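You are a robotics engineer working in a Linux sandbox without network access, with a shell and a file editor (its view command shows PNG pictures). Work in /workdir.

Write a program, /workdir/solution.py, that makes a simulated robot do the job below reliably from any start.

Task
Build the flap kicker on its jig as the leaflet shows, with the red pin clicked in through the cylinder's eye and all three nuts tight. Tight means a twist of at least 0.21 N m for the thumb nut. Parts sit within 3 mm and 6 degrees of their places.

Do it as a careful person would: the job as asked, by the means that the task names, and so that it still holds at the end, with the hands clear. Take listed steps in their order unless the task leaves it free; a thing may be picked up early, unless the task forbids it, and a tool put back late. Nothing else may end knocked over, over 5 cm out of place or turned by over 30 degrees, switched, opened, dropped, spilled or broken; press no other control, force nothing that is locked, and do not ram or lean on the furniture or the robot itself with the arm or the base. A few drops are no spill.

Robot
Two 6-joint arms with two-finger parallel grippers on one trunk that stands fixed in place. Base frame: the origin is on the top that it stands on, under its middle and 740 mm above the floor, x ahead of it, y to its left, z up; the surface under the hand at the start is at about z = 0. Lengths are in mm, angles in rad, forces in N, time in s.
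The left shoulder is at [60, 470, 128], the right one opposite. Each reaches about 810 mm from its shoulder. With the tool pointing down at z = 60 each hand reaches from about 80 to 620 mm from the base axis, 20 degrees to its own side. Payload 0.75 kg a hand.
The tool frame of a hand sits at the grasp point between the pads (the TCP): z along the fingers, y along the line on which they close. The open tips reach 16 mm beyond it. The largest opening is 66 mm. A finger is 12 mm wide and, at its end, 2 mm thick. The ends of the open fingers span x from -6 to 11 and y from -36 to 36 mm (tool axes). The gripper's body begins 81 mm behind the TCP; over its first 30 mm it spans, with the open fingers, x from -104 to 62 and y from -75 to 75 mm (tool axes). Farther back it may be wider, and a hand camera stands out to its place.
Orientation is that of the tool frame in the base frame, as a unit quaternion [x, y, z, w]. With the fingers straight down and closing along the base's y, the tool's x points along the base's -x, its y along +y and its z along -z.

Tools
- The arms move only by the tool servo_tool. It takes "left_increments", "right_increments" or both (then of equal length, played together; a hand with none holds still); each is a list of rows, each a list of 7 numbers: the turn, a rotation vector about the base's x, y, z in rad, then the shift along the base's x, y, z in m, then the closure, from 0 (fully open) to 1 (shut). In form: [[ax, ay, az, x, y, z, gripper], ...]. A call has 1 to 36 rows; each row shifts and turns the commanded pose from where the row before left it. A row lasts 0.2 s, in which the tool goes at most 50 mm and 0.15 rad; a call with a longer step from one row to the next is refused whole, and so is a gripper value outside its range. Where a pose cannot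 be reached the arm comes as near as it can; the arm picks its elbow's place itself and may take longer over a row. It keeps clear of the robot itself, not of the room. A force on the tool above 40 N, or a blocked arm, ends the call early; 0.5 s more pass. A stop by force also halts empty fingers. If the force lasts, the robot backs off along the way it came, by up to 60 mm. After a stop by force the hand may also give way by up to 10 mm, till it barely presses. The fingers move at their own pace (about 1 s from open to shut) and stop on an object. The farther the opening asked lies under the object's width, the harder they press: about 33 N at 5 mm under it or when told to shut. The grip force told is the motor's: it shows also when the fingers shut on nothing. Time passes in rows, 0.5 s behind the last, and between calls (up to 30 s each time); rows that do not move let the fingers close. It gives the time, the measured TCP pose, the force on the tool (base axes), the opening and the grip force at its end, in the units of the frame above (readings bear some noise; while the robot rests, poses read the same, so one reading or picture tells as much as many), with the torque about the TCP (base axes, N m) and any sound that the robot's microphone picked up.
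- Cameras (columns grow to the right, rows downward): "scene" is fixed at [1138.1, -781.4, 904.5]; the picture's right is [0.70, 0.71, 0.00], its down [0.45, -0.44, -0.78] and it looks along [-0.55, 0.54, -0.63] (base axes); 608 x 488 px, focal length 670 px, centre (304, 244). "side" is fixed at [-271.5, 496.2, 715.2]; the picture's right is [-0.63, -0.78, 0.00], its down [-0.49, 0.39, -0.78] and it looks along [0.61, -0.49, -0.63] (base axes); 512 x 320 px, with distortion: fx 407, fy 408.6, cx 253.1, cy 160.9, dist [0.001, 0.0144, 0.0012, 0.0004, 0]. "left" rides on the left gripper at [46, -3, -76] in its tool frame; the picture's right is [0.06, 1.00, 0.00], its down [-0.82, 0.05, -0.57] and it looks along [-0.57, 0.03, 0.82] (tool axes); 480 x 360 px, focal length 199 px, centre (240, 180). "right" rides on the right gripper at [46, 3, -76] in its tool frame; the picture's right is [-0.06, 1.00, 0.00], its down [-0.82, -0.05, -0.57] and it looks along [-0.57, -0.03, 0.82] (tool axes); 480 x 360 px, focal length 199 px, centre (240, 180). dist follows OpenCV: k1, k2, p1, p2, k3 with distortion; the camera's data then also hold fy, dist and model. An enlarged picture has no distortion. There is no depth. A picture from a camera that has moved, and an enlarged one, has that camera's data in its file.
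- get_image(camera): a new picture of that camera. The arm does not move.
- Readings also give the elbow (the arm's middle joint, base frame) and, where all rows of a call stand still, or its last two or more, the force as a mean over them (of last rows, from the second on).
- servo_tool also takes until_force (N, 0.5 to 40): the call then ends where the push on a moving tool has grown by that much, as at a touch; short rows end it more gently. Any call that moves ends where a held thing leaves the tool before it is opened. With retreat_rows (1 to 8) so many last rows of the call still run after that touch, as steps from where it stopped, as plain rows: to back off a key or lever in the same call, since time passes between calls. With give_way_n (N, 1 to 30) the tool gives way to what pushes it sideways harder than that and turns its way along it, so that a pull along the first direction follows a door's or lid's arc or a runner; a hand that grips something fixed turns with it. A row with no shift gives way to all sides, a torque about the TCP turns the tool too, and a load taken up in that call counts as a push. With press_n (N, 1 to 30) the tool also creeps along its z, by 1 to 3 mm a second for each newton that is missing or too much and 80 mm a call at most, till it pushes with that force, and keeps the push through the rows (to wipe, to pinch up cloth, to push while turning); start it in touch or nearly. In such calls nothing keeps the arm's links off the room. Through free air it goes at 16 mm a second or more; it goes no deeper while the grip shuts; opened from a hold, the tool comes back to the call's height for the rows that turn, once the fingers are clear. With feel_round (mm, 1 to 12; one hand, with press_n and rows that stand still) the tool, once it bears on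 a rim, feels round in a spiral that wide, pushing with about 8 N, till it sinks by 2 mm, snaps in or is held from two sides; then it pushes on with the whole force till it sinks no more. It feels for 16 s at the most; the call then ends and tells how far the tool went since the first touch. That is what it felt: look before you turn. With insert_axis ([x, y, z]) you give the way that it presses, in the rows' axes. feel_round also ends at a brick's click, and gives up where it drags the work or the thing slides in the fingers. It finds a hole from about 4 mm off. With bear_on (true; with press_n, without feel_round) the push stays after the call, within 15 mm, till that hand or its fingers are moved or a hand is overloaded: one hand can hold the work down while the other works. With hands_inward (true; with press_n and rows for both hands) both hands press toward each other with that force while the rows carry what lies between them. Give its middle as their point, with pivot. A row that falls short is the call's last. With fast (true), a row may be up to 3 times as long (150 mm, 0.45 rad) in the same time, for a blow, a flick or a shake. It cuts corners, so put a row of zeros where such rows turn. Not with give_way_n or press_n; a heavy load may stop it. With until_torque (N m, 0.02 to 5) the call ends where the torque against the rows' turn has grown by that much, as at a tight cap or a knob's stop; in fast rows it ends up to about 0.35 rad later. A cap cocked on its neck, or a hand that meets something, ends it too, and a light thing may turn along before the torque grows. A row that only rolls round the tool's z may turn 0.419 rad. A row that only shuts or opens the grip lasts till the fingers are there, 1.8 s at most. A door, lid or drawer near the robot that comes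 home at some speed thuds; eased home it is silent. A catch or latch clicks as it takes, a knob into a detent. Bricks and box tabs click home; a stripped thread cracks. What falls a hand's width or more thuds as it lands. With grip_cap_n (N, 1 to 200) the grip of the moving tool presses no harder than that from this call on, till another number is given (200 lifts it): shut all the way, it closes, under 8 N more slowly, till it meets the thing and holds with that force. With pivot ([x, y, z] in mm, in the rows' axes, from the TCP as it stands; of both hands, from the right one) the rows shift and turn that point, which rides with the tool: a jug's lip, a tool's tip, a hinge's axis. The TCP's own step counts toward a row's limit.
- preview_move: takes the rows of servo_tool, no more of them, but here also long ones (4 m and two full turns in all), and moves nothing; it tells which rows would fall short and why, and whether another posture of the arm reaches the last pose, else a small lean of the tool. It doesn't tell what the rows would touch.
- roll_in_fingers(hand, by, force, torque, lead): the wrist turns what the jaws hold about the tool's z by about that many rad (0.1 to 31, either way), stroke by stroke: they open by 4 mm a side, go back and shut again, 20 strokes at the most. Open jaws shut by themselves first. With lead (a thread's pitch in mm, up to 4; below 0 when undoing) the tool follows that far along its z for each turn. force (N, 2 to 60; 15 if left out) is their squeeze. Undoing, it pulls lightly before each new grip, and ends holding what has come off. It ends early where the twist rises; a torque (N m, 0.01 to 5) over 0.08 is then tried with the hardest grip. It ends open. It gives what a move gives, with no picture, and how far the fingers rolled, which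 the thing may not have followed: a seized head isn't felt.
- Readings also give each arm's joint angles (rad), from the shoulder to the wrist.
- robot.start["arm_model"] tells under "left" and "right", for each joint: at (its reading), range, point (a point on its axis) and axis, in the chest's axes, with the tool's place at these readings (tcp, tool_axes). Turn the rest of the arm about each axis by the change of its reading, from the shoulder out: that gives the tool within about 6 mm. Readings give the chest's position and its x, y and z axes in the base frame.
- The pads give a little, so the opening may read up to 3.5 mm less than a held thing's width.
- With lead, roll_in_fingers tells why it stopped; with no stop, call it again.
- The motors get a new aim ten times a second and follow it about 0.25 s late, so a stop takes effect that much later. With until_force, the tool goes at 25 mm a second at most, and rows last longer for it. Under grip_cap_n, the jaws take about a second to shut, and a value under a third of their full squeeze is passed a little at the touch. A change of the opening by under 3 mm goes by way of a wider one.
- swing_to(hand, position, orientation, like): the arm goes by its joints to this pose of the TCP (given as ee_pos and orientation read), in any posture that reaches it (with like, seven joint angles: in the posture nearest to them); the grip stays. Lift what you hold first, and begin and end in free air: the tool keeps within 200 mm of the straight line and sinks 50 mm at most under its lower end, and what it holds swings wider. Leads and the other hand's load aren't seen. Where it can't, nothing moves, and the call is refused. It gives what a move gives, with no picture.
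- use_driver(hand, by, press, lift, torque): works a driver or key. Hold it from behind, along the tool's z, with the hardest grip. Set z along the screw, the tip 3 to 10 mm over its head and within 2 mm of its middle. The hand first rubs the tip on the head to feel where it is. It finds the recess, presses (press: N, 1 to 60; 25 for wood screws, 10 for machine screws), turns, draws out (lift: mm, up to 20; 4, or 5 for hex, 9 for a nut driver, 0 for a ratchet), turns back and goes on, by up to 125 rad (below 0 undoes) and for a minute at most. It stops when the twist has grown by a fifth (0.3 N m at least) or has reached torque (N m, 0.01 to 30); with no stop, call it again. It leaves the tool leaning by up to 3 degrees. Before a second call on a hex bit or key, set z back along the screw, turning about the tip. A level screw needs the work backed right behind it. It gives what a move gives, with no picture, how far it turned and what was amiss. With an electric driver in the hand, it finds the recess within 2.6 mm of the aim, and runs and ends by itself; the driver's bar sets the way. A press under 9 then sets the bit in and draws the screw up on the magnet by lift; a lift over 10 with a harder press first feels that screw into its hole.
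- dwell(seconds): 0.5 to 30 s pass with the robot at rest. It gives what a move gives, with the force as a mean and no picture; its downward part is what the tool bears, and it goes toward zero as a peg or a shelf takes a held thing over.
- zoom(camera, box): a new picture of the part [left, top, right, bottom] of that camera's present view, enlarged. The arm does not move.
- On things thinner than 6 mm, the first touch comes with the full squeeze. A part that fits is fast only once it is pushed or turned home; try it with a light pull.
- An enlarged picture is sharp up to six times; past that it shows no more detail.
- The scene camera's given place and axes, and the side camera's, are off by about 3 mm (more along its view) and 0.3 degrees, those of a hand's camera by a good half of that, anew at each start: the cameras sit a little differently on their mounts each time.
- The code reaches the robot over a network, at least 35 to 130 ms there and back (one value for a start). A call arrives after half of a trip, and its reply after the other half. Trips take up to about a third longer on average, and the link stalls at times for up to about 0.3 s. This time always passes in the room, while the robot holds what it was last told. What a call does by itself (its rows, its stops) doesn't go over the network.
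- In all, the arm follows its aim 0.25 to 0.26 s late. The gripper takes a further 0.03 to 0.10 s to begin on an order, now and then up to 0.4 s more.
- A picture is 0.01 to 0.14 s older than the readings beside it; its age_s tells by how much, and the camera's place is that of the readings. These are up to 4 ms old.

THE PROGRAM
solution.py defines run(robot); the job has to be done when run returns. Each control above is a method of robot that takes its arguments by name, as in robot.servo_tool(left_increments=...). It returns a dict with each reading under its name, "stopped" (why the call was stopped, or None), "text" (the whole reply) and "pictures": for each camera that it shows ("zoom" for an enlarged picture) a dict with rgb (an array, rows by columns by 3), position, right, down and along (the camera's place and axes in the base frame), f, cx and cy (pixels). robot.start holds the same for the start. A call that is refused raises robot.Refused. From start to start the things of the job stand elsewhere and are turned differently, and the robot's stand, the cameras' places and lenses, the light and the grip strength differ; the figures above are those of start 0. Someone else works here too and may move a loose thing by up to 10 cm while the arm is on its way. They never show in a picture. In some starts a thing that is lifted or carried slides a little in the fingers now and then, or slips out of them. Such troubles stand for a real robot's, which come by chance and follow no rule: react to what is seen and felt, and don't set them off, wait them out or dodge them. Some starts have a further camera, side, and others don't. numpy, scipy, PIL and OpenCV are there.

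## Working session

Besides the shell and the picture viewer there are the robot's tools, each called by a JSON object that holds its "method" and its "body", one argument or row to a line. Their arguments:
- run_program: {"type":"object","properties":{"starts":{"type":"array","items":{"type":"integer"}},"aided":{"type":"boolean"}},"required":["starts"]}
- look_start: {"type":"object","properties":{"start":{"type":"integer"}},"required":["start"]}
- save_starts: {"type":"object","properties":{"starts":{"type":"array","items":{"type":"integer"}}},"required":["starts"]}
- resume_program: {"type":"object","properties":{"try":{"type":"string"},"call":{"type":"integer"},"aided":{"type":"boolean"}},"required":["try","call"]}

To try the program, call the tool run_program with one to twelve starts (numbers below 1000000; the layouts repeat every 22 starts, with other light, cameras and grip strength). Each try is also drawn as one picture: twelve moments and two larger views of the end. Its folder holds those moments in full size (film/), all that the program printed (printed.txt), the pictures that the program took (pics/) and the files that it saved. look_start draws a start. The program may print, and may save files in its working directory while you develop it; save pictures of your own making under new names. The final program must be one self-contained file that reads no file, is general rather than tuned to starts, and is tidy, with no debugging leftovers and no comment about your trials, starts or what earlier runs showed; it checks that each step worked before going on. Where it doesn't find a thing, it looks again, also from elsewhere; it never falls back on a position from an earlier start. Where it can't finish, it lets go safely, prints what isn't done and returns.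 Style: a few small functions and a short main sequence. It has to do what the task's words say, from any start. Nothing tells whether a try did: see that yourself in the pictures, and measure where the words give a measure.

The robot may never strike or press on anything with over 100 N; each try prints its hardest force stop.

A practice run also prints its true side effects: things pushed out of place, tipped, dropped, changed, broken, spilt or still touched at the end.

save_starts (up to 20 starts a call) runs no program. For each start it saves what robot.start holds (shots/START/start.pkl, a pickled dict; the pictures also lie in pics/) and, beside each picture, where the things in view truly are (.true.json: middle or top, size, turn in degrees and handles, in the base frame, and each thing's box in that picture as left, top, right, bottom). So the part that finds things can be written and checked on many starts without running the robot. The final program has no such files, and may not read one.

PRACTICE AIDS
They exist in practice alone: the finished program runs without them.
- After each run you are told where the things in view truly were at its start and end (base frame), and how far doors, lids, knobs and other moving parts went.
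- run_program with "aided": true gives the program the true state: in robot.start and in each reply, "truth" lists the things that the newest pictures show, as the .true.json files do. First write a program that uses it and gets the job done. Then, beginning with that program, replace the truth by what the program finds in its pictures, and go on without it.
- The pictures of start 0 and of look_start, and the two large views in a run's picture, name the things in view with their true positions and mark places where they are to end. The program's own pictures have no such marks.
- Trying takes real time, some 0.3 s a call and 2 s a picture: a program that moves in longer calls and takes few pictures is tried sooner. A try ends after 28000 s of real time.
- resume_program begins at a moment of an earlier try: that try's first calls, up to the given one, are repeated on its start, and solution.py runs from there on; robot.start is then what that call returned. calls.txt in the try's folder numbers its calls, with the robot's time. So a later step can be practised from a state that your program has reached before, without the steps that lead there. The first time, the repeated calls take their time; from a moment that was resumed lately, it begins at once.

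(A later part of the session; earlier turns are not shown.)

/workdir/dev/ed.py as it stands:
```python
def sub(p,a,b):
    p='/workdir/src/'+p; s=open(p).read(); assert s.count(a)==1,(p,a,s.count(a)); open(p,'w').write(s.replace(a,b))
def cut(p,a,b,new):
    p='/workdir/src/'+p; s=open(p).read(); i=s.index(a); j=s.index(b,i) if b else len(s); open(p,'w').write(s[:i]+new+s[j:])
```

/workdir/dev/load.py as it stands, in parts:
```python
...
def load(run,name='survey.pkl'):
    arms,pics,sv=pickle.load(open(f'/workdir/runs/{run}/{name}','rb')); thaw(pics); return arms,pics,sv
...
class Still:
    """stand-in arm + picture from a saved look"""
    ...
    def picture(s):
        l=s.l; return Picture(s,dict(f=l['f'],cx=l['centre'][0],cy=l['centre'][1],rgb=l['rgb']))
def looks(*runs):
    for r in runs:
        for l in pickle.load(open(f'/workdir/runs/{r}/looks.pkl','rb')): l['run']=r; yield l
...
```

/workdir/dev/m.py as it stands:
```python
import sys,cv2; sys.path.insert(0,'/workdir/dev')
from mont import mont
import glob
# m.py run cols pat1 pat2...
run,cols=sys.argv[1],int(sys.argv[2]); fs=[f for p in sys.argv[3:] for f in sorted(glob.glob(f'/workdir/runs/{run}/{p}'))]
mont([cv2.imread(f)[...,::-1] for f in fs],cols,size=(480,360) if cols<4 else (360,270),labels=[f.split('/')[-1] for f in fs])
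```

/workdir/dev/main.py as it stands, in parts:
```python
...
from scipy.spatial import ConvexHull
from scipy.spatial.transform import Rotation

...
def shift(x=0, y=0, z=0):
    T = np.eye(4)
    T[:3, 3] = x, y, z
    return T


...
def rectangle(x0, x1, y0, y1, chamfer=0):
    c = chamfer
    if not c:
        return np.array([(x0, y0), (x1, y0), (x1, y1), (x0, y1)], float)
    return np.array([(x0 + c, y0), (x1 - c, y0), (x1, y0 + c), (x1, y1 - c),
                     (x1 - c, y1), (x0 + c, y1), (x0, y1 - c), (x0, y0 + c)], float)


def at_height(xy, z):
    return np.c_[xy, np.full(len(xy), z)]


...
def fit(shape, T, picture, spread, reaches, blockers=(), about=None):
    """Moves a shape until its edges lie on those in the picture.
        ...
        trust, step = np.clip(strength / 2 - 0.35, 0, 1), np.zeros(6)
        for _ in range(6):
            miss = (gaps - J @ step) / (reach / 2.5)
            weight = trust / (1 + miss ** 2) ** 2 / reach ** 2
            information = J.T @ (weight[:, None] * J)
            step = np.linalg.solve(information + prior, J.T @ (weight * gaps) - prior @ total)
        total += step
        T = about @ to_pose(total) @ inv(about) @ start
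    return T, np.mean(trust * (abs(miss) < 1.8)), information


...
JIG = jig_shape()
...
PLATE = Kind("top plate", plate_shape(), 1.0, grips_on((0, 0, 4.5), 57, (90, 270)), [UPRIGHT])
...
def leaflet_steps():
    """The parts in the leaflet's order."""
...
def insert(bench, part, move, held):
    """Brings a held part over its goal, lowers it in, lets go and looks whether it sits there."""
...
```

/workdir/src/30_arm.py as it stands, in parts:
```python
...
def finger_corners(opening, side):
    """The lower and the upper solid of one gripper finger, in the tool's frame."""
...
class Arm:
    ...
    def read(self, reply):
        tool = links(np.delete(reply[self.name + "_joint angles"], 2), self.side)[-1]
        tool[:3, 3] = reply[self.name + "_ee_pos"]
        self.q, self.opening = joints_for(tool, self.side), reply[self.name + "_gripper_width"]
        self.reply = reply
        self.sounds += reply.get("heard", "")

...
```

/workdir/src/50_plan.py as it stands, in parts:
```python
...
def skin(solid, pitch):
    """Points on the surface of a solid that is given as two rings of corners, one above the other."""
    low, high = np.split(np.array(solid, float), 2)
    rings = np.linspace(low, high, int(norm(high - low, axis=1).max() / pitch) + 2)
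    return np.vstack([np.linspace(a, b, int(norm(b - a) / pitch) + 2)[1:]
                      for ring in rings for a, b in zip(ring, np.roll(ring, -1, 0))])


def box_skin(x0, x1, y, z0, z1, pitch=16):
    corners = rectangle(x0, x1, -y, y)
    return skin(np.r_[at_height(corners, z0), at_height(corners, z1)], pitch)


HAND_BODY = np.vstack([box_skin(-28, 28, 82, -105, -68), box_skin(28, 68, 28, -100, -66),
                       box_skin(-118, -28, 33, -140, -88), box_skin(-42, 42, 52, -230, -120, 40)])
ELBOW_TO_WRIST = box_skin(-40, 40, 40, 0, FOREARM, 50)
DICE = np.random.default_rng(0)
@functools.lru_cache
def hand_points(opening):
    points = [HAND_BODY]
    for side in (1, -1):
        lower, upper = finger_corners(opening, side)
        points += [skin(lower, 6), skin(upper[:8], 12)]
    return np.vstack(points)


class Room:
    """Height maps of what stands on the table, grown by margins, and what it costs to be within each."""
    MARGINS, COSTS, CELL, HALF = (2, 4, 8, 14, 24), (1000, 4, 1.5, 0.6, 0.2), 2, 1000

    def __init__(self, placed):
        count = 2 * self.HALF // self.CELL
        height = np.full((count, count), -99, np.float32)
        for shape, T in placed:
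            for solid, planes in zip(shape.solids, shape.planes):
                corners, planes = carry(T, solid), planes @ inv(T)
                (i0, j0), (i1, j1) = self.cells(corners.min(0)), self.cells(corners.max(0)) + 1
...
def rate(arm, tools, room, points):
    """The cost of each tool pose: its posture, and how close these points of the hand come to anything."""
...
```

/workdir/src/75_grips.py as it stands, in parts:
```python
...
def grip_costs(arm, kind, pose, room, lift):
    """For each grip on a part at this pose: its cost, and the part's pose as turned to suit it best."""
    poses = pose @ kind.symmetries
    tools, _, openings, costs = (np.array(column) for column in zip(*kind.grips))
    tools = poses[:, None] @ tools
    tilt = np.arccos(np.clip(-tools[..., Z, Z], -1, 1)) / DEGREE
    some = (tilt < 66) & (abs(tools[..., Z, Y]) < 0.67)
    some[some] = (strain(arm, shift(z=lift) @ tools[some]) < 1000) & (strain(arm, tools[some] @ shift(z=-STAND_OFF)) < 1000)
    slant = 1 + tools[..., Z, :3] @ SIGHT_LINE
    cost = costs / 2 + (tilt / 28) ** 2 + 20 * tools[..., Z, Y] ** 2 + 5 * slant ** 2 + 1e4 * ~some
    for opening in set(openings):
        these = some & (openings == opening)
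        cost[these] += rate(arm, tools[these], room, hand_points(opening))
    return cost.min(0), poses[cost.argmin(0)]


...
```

View /tmp/a.png

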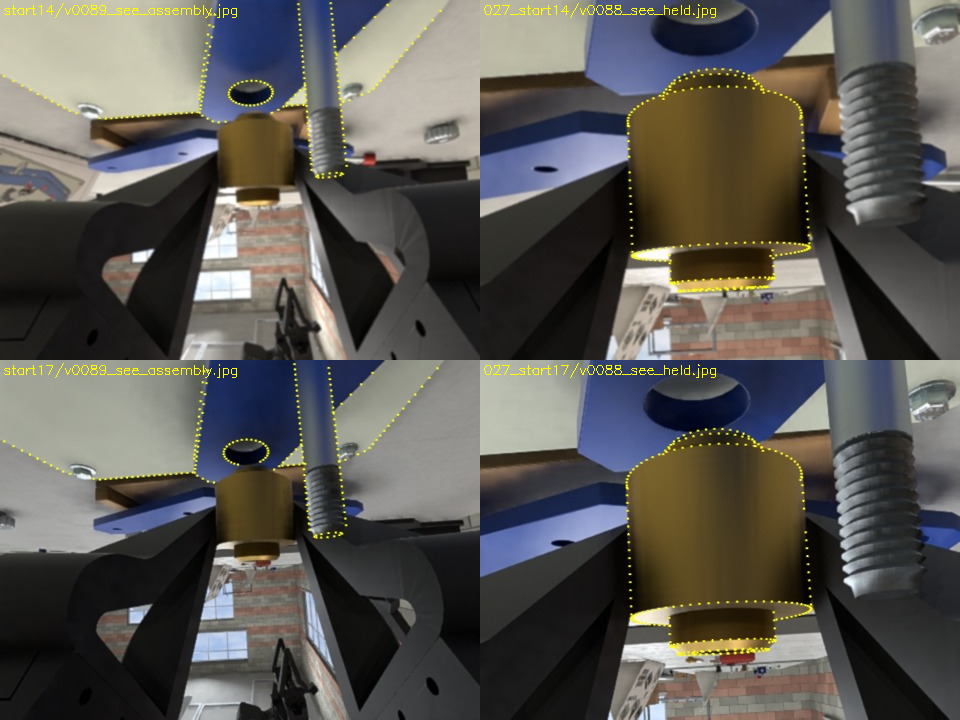

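```bash
cd /workdir; cat > /tmp/e6.py <<'EOF'
exec(open('/workdir/dev/ed.py').read())
cut('50_plan.py','def box_skin','\n\nHAND_BODY','''def box_skin(x0, x1, y, z0, z1, pitch=14):
    """Points on the sides and the front end of a box."""
    corners, front = rectangle(x0, x1, -y, y), np.mgrid[x0:x1:pitch, -y:y:pitch].reshape(2, -1).T
    return np.r_[skin(np.r_[at_height(corners, z0), at_height(corners, z1)], pitch), at_height(front, z1)]
''')
cut('50_plan.py','def hand_points','\n\nclass Room','''def hand_points(*openings):
    points = [HAND_BODY]
    for opening, side in itertools.product(openings, (1, -1)):
        lower, upper = finger_corners(opening, side)
        points += [skin(lower, 7), skin(upper[:8], 10)]
    return np.vstack(points)
''')
sub('75_grips.py','tools, _, openings, costs','tools, widths, openings, costs')
sub('75_grips.py','''    for opening in set(openings):
        these = some & (openings == opening)
        cost[these] += rate(arm, tools[these], room, hand_points(opening))
''','''    for width, opening in set(zip(widths, openings)):
        these = some & (widths == width) & (openings == opening)
        cost[these] += rate(arm, tools[these], room, hand_points(width, opening))
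''')
EOF
python3 /tmp/e6.py; dev/build.sh; grep "guesses\|FIND\|see_loose" runs/027_start19/log.txt | awk -F'[][ ]' '$2>=355 && $2<=368 || $2>=424 && $2<=452 || $2>=618 && $2<=640' | sed 's/ rot.*//; s/ t[0-9]*\]/]/; s/see_loose found//; s/array//g' | tr '\n' ' ' | sed 's/\] *guesses/]\nguesses/g' | cut -c1-700;  python3 dev/m.py 027_start19 4 'v035*find*' 'v035[6-7]_see_loose*' 'v043*find*' 'v044[0-1]*' 'v0452*' 'v063*find*' 'v0640*'
```

```text
[355]  0.39 [355]  0.83 [356]  0.69 [356] FIND (([ 185., -135.,    8.]), ([-0.34,  0.16,  0.93])) [358]
guesses [1.22, 1.08, 0.98, 0.91, 0.88, 0.88, 0.87, 0.86, 0.85, 0.85] [359]  0.35 [359]  0.54 [360]  0.30 [360]  0.55 [361]  0.26 [361]  0.27 [362]  0.22 [362]  0.25 [363]  0.38 [363]  0.47 [364]  0.31 [364]  0.31 [365]  0.25 [365]  0.27 [366]  0.24 [366]  0.39 [367]  0.19 [367]  0.28 [368]  0.23 [368]  0.39 [368] FIND None [425]
guesses [0.97, 0.96, 0.94, 0.9, 0.9, 0.9, 0.88, 0.88, 0.88, 0.87] [426]  0.21 [426]  0.34 [427]  0.17 [427]  0.26 [428]  0.09 [428]  0.20 [429]  0.12 [429]  0.18 [430]  0.18 [430]  0.18 [431]  0.34 [431]  0.59 [432]  0.57 [432]  0.57 [433]  0.11 [433]  0.18 [434]  0.33 [434]  0.33 [435]  0.32 [435]  0.40 [436]  0.23 [436]  0.26 [436] FIND (([146., 167.,  31.]), ([1.  , 0.02, 0.09])) [438]
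guesses [0.93, 0.89, 0.88, 0.86, 0.85, 0.84, 0.83, 0.83, 0.83, 0.82] [439]  0.29 [439]  0.33 [440]  0.27 [440]  0.28 [441]  0.21 [441]  0.29 [442]  0.14 [442]  0.22 [443]  0.22 [443]  0.43 [444]  0.10 [444]  0.22 [445]  0.28 [445]  0.59 [446]  0.57 [446]  0.61 [447]  0.40 [447]  0.53 [448]  0.07 [448]  0.14 [449]  0.27 [449]  0.29 [449] FIND (([141., 169.,  18.]), ([-0.14, -0.99,  0.04])) [452]  0.17 [452]  0.19 [622]
guesses [0.91, 0.9, 0.9, 0.89, 0.87, 0.87, 0.86, 0.86, 0.86, 0.86] [623]  0.24 [623]  0.23 [624]  0.40 [624]  0.67 [625]  0.48 [625]  0.69 [626]  0.11 [626]  0.13 [627]  0.19 [627]  0.23 [628]  0.22 [628]  0.28 [629]  0.23 [629]  0.31 [630]  0.14 [630]  0.23 [631]  0.26 [631]  0.40 [632]  0.26 [632]  0.32 [633]  0.19 [633]  0.20 [633] FIND (([ 190., -132.,    7.]), ([-0.28,  0.12,  0.95])) [635]
guesses [1.11, 0.94, 0.88, 0.86, 0.84, 0.84, 0.83, 0.83, 0.83, 0.83] [636]  0.32 [636]  0.83 [637]  0.66 [637] FIND (([ 186., -132.,   10.]), ([-0.35,  0.15,  0.93])) 
```

View /tmp/a.png

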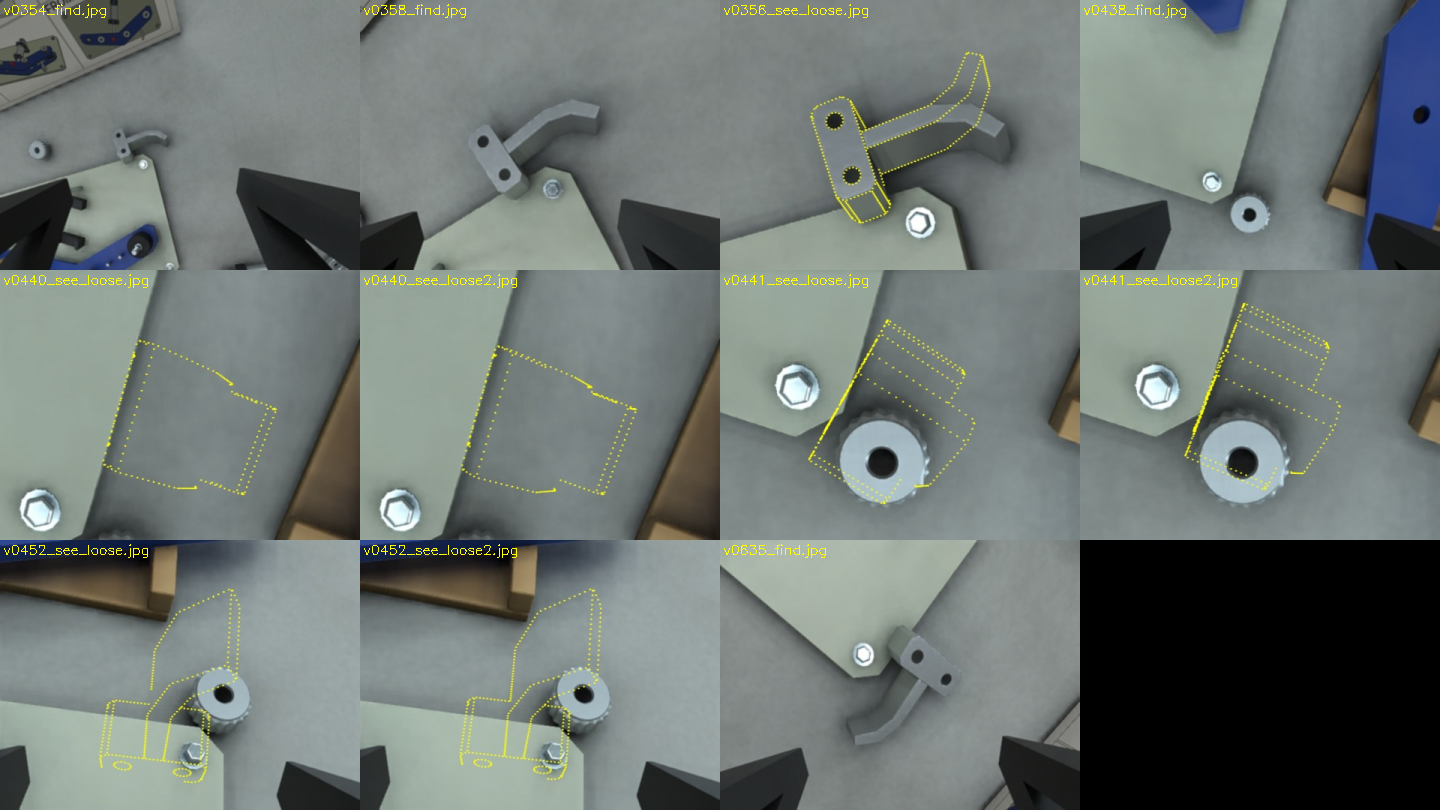

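```bash
cd /workdir; cp dev/main.py /tmp/main_prev.py; cat > /tmp/e7.py <<'EOF'
exec(open('/workdir/dev/ed.py').read())
sub('40_vision.py','''    return T, np.mean(trust * (abs(miss) < 1.8)), information
''','''    crowd = np.sum(cdist(pixels, pixels) < 3 * picture.f / np.median(depth), 1)
    return T, np.average(trust * (abs(miss) < 1.8), weights=1 / crowd), information
''')
sub('10_geometry.py','from scipy.spatial.transform','from scipy.spatial.distance import cdist\nfrom scipy.spatial.transform')
EOF
python3 /tmp/e7.py; dev/build.sh; cat > dev/t_share.py <<'EOF'
exec(open('/workdir/dev/load.py').read())
import collections; sys.path.insert(0,'/tmp'); import main_prev as old
K=[p.kind for p in leaflet_steps()]; D=collections.defaultdict(list)
for run in sys.argv[1:]:
    L=list(looks(run)); log=open(f'/workdir/runs/{run}/log.txt').read()
    for l in L:
        if l['who'] in('find','see_assembly') or l['out'][1]<0.45: continue
        kind=K[l['part']]; p=Still(l).picture(); p.tone=16*np.sqrt(l['rgb'].astype(np.float32)); T=l['out'][0]
        bl=[(p.gripper,p.tool)]+([] if l['who']=='see_held' else [(JIG,shift())]+([(PLATE.shape,shift(z=56))] if l['part']>6 and l['who']!='see_loose' else []))
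        a=old.fit(kind.shape,T,p,[1e-4]*6,(.5,),bl)[1]; b=fit(kind.shape,T,p,[1e-4]*6,(.5,),bl)[1]
        who=l['who']
        if who=='see_loose' and f"\n[{l['n']+1} t" in log and 'approach' not in log.split(f"\n[{l['n']+1} t")[1][:30]: who='search'
        D[who,kind.name].append((a,b,run[-2:],l['n']))
for k in sorted(D):
    v=np.array([x[:2] for x in D[k]])
    if k[0]!='search': print(k,len(v),'min',v.min(0).round(2),'med',np.median(v,0).round(2))
    else: print(k,' '.join(f'{int(100*a)}>{int(100*b)}' for a,b in sorted(v.tolist()) if a<.8))
EOF
OMP_NUM_THREADS=1 python3 dev/t_share.py 027_start19 027_start1 027_start17 027_start14 027_start18 027_start13 025_start12 025_start15 025_start16 2>&1 | cut -c1-600
```

```text
('<genexpr>', 'bush') 9 min [0.9  0.94] med [0.96 0.98]
('<genexpr>', 'cylinder') 9 min [0.66 0.66] med [0.72 0.71]
('<genexpr>', 'flap finger') 9 min [0.86 0.89] med [0.92 0.92]
('<genexpr>', 'nut') 50 min [0.75 0.67] med [0.85 0.87]
('<genexpr>', 'pin') 40 min [0.45 0.33] med [0.86 0.88]
('<genexpr>', 'roller') 9 min [0.62 0.6 ] med [0.88 0.87]
('<genexpr>', 'sleeve') 18 min [0.86 0.85] med [0.94 0.94]
('<genexpr>', 'top plate') 9 min [0.91 0.94] med [0.97 0.98]
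('search', 'bush') 47>41 47>47 48>45 48>46 50>47 51>60 52>55 58>55 69>73 75>77 76>74
('search', 'cylinder') 42>40 46>48 46>50 47>48 47>45 47>48 47>42 47>44 47>51 47>44 48>50 48>47 48>53 48>48 48>45 49>50 49>51 49>46 49>45 49>44 50>46 50>46 50>50 50>47 50>45 50>45 50>48 50>49 50>48 50>45 51>55 51>46 51>47 51>55 51>51 51>49 51>50 51>55 51>54 51>51 51>49 52>54 52>50 52>54 52>54 53>57 53>53 53>52 53>51 53>54 54>56 54>57 54>56 54>55 55>56 55>57 55>55 55>56 55>57 56>53 56>53 56>56 56>54 57>53 57>55 58>56 58>53 58>58 58>56 58>53 58>53 59>57 59>56 60>55 60>62 61>56 61>62 61>64 61>55 62>61 62>57 62>58 62>59 62>58 62>61 62>57 63>58 63>63 64>60 64>61 64>59 64>67 64>71 64>64 64>70 65>67 6
('search', 'flap finger') 42>26 43>22 44>26 45>29 46>35 46>26 47>36 47>28 47>42 48>37 48>46 48>41 48>44 48>38 48>50 49>30 49>21 49>22 49>53 49>39 50>28 50>28 50>30 50>30 51>30 51>31 52>33 52>35 52>27 52>35 52>48 52>34 52>31 53>32 53>32 53>52 53>34 54>32 54>32 54>32 54>41 55>53 55>59 55>47 55>35 55>33 55>35 55>35 56>33 56>32 56>54 56>39 56>30 57>30 57>37 57>42 57>37 57>36 57>30 57>34 57>41 58>35 58>30 58>38 58>44 58>29 58>33 59>37 59>31 59>37 59>30 59>33 60>67 60>46 60>35 60>44 60>44 60>68 61>28 61>30 61>34 62>38 62>30 62>73 62>56 62>42 62>36 62>37 63>67 63>39 64>67 64>28 64>29 65>68 65>71 65>6
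('search', 'nut') 34>38 38>39 41>46 42>43 42>45 43>49 44>51 44>49 44>39 44>42 44>46 45>40 45>46 45>45 48>40 48>49 48>47 48>44 49>39 49>51 50>52 50>49 50>52 50>49 50>51 51>51 51>53 51>52 51>52 51>52 52>53 52>40 52>52 52>54 53>56 53>53 53>53 53>51 53>58 54>58 54>57 54>49 54>59 54>55 54>51 54>59 54>54 54>49 55>52 55>45 55>59 55>53 55>58 55>61 56>55 56>55 56>52 57>56 57>59 57>54 57>53 57>62 57>59 57>61 57>60 57>62 58>57 58>63 58>58 58>60 58>60 58>62 58>62 58>52 58>55 59>62 59>61 59>57 59>62 59>62 59>61 60>55 60>64 60>61 60>62 60>62 61>64 61>62 61>60 61>65 61>67 62>65 62>61 62>65 62>61 62>64 64>65 
('search', 'pin') 55>61 56>55 56>52 59>66 65>57 65>64 66>69 66>68 68>70 68>69 70>70 71>73 77>77 77>80 78>80
('search', 'roller') 59>62 67>63 68>68 72>71 75>84 79>85
('search', 'sleeve') 12>16 17>25 42>32 43>37 44>43 47>45 48>44 48>33 48>48 49>53 49>39 50>50 51>35 51>31 51>37 53>55 55>53 60>67 66>87 68>75 68>53 69>67 70>79 70>71 70>71 70>73 71>61 72>78 72>73 72>82 73>73 73>80 74>77 74>75 74>82 74>84 74>74 75>63 76>79 76>82 76>84 76>74 76>86 77>86 77>77 78>76
('search', 'top plate') 
('see_held', 'bush') 28 min [0.73 0.82] med [0.94 0.96]
('see_held', 'cylinder') 14 min [0.7  0.71] med [0.77 0.8 ]
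('see_held', 'flap finger') 11 min [0.89 0.91] med [0.92 0.94]
('see_held', 'nut') 34 min [0.73 0.72] med [0.86 0.87]
('see_held', 'pin') 11 min [0.8  0.79] med [0.92 0.93]
('see_held', 'roller') 9 min [0.85 0.84] med [0.89 0.89]
('see_held', 'sleeve') 18 min [0.83 0.78] med [0.88 0.89]
('see_held', 'top plate') 13 min [0.61 0.5 ] med [0.71 0.67]
('see_loose', 'bush') 30 min [0.5  0.41] med [0.94 0.96]
('see_loose', 'cylinder') 59 min [0.44 0.4 ] med [0.58 0.58]
('see_loose', 'flap finger') 31 min [0.5  0.32] med [0.85 0.9 ]
('see_loose', 'nut') 112 min [0.45 0.45] med [0.75 0.75]
('see_loose', 'pin') 31 min [0.59 0.62] med [0.82 0.82]
('see_loose', 'roller') 26 min [0.69 0.61] med [0.79 0.78]
('see_loose', 'sleeve') 50 min [0.47 0.36] med [0.78 0.81]
('see_loose', 'top plate') 27 min [0.8  0.81] med [0.98 0.98]
```

```bash
cd /workdir; wc -l src/*.py dev/main.py
```

```text
   157 src/10_geometry.py
   205 src/20_shapes.py
   173 src/30_arm.py
   198 src/40_vision.py
   132 src/50_plan.py
    73 src/60_calib.py
   107 src/65_parts.py
    89 src/70_world.py
    68 src/75_grips.py
   127 src/78_look.py
   133 src/80_handling.py
    96 src/85_fasten.py
    36 src/90_run.py
  1594 dev/main.py
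  3188 total
```

```bash
cd /workdir; cat src/78_look.py src/90_run.py
```

```text
# ---------------------------------------------------------------- looking closely

def refine(picture, shape, T, spread, about, others, tries=()):
    """Fits a shape near this pose; gives its pose and the share of its edges that were found.

    The fit also starts from two poses aside in each of the directions named by tries.
    """
    steps = [np.zeros(6)] + [sign * np.diag(spread)[k] for k in tries for sign in (1, -1)]
    fits = [fit(shape, about @ to_pose(step) @ inv(about) @ T, picture, spread, (3, 2.5, 2, 1.2, 0.7, 0.5),
                [(picture.gripper, picture.tool), *others], about)[:2] for step in steps]
    return fits[np.argmax([found - 0.02 * step.any() for (_, found), step in zip(fits, steps)])]


def snap_part(arm, kind, pose):
    return snap(arm, carry(pose, kind.skin), 12)


def see_loose(bench, arm, part, pose):
    """Where a part lies that should be near this pose, and the share of its edges that were found."""
    kind, picture, others = part.kind, snap_part(arm, part.kind, pose), bench.things(part)
    about, yaw = shift(*carry(pose, kind.middle)), 5 / kind.radius if len(kind.yaws(pose)) > 1 else 0.003
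    pose, found = refine(picture, kind.shape, pose, (0.003, 0.003, yaw, 4, 4, 0.8), about, others, (2, 3, 4))
    if found < 0.65:
        tipped, more = refine(picture, kind.shape, pose, (0.12, 0.12, yaw, 4, 4, 5), about, others, range(6))
        sunk = max(0, -carry(tipped, kind.skin)[:, Z].min())
        if more > found + 0.15 and sunk < 3:
            return shift(z=sunk) @ tipped, more
    return pose, found


def see_held(arm, part, held):
    """The part's pose in the tool's frame, which may have changed from held."""
    tool, shape = arm.tool(), part.kind.shape
    picture, about = snap_part(arm, part.kind, tool @ held), tool @ shift(*PAD)
    pose, found = refine(picture, shape, tool @ held, (0.015, 0.07, 0.015, 2, 0.3, 2), about, [], (1, 3, 5))
    if found < 0.65:
        slid, more = refine(picture, shape, pose, (0.05, 0.2, 0.05, 6, 0.5, 6), about, [], (1, 3, 5))
        pose, found = (slid, more) if more > found + 0.1 else (pose, found)
    if found < 0.4:
        raise Trouble(f"the {part.kind.name} is not in the fingers as it should be")
    return inv(tool) @ pose


def see_assembly(bench, arm, place, others=(), reach=70):
    """The pose at which the jig and the parts on it show from here; it tells the arm's remaining error."""
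    shape = Shape()
    for other, T in [(JIG, shift())] + [(part.kind.shape, part.pose) for part in bench.parts if part.fitted]:
        shape.include(other, T)
    picture = snap(arm, carry(place, at_height(circle(reach), 0)), 12)
    pose, found = refine(picture, shape, shift(), [TILT] * 3 + [1.2] * 3, place, others)
    return pose if found > 0.3 else shift()


def see_seated(bench, arm, part):
    """Looks whether a part sits in its place, and how deep; if not, notes where it is, as far as that shows."""
    kind, places = part.kind, above(part.home, *np.arange(0, part.travel + 1, 6.5))
    picture = snap(arm, carry(np.array(places), kind.skin).reshape(-1, 3), 12)
    seen, found = max((refine(picture, kind.shape, T, (0.02, 0.02, 0.01, 1.2, 1.2, 3), shift(*carry(T, kind.middle)),
                              bench.things(part), (5,)) for T in places), key=lambda pair: pair[1])
    place = shift(z=np.clip((seen - part.home)[Z, 3], 0, part.travel)) @ part.home
    part.fitted = found > 0.45 and abs(carry(seen - place, kind.skin) / (3.5, 3.5, 6)).max() < 1
    part.pose = place if part.fitted else seen if found > 0.55 else None
    part.last_seen = part.home[:3, 3]


def look_down(bench, place, distance):
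    """Brings the nearer hand's camera over a place; gives that arm."""
    arm = bench.arms[int(carry(inv(bench.arms[0].base), place)[Y] > 0)]
    bench.use(arm)
    arm.grip(FULL_OPENING, move=False)
    travel(arm, viewpoint(arm, place, distance, bench.room()), bench.room())
    return arm


def guesses_in(bench, part, picture, xy, reach):
    """The likeliest poses of a part near a place, in any rest and on any flat surface there, with their scores."""
    kind, guesses, distinct = part.kind, [], []
    view = TopView([picture], xy - reach - kind.radius, xy + reach + kind.radius)
    heights = Room([thing for thing in bench.things(part) if thing[0] in (JIG, REST, PLATE.shape)]).heights(view.xy)
    supports = cv2.dilate(heights, np.ones((int(kind.radius / view.cell) | 1,) * 2))
    free = (norm(view.xy - xy, axis=-1) < reach) & (bench.room(part).heights(view.xy) <= heights)
    for level in LEVELS:
        allowed = free & ((abs(heights - level) < 3) | (abs(supports - level) < 3))
        for rest in kind.rests if allowed.sum() > 200 else ():
            guesses += view.matches(kind.shape, shift(z=level) @ rest, kind.yaws(rest), allowed)
    for score, T in sorted(guesses, key=lambda guess: -guess[0]):
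        if score > 0.7 * kind.least_score and all(kind.apart(T, other) > 0.4 * kind.radius for _, other in distinct):
            distinct.append((score, T))
        if len(distinct) == 10:
            break
    return distinct


def find_around(bench, part, place, reach):
    """Seeks a part near a place, and looks closely at each guess and its twin; gives its pose or None."""
    kind, best, pose = part.kind, 0, None
    arm = look_down(bench, place, 150 + 1.3 * reach + kind.radius / 2)
    picture = snap(arm, place + at_height(circle(reach + kind.radius), 0))
    for score, T in guesses_in(bench, part, picture, place[:2], reach):
        if best < 0.85 + 0.4 * score:
            T, found = see_loose(bench, arm, part, T)
            if found > 0.5 and kind.apart(T, T @ kind.twin) > 1:
                T, found = max((T, found), see_loose(bench, arm, part, T @ kind.twin), key=lambda pair: pair[1])
            found -= 0.15 * sum(kind.apart(T, lead) < 10 for lead in part.false_leads)
            if found > 0.55 and found + 0.4 * score > best:
                best, pose = found + 0.4 * score, T
    return pose


def search(bench, part):
    """Looks for a part: in its place if it was near that, around where it was last, then all over the table."""
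    places = [carry(bench.arms[0].base, (x, y * side, 0)) for side in (1, -1) for x, y in TILES + [(100, 300)]]
    if part.last_seen is not None:
        near = part.last_seen * (1, 1, 0)
        places = [near] + sorted(places, key=lambda place: norm(place - near))
        if norm(near[:2] - part.home[:2, 3]) < 80:
            see_seated(bench, look_down(bench, carry(part.home, part.kind.middle), 140 + part.kind.radius), part)
    for place in places:
        if part.pose is None:
            lead = find_around(bench, part, place + (*DICE.normal(0, 15, 2), 0), 180)
            if lead is not None:
                part.pose = find_around(bench, part, carry(lead, part.kind.middle) * (1, 1, 0), 40)
    if part.pose is None:
        part.false_leads = []
        raise Trouble(f"the {part.kind.name} is not to be found")


# ---------------------------------------------------------------- the job

def do_step(bench, part):
    """Finds, fits and fastens one part, and takes up again from what it sees after each mishap."""
    for arm in bench.arms:
        arm.shunned = []
    for _ in range(16):
        try:
            if part.pose is None:
                search(bench, part)
            elif not part.fitted:
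                move_part(bench, part)
            elif not part.fastened:
                (press_pin if part.kind is PIN else tighten_nut)(bench, part)
        except Trouble as trouble:
            print(f"{trouble}; looking again")
            part.pose, part.fitted = None, False
            recover(bench, part)
        if part.done:
            return
    raise Trouble(f"the {part.kind.name} could not be fitted")


def run(robot):
    bench = Bench(robot)
    try:
        get_bearings(bench)
        for part in bench.parts:
            do_step(bench, part)
    except Trouble as trouble:
        print(f"Giving up: {trouble}")
    for arm in bench.arms:
        with suppress(Trouble):
            bench.park(arm)
    left = [part.kind.name for part in bench.parts if not part.done]
    print("Not done: " + ", ".join(left) if left else "The flap kicker is built.")
```

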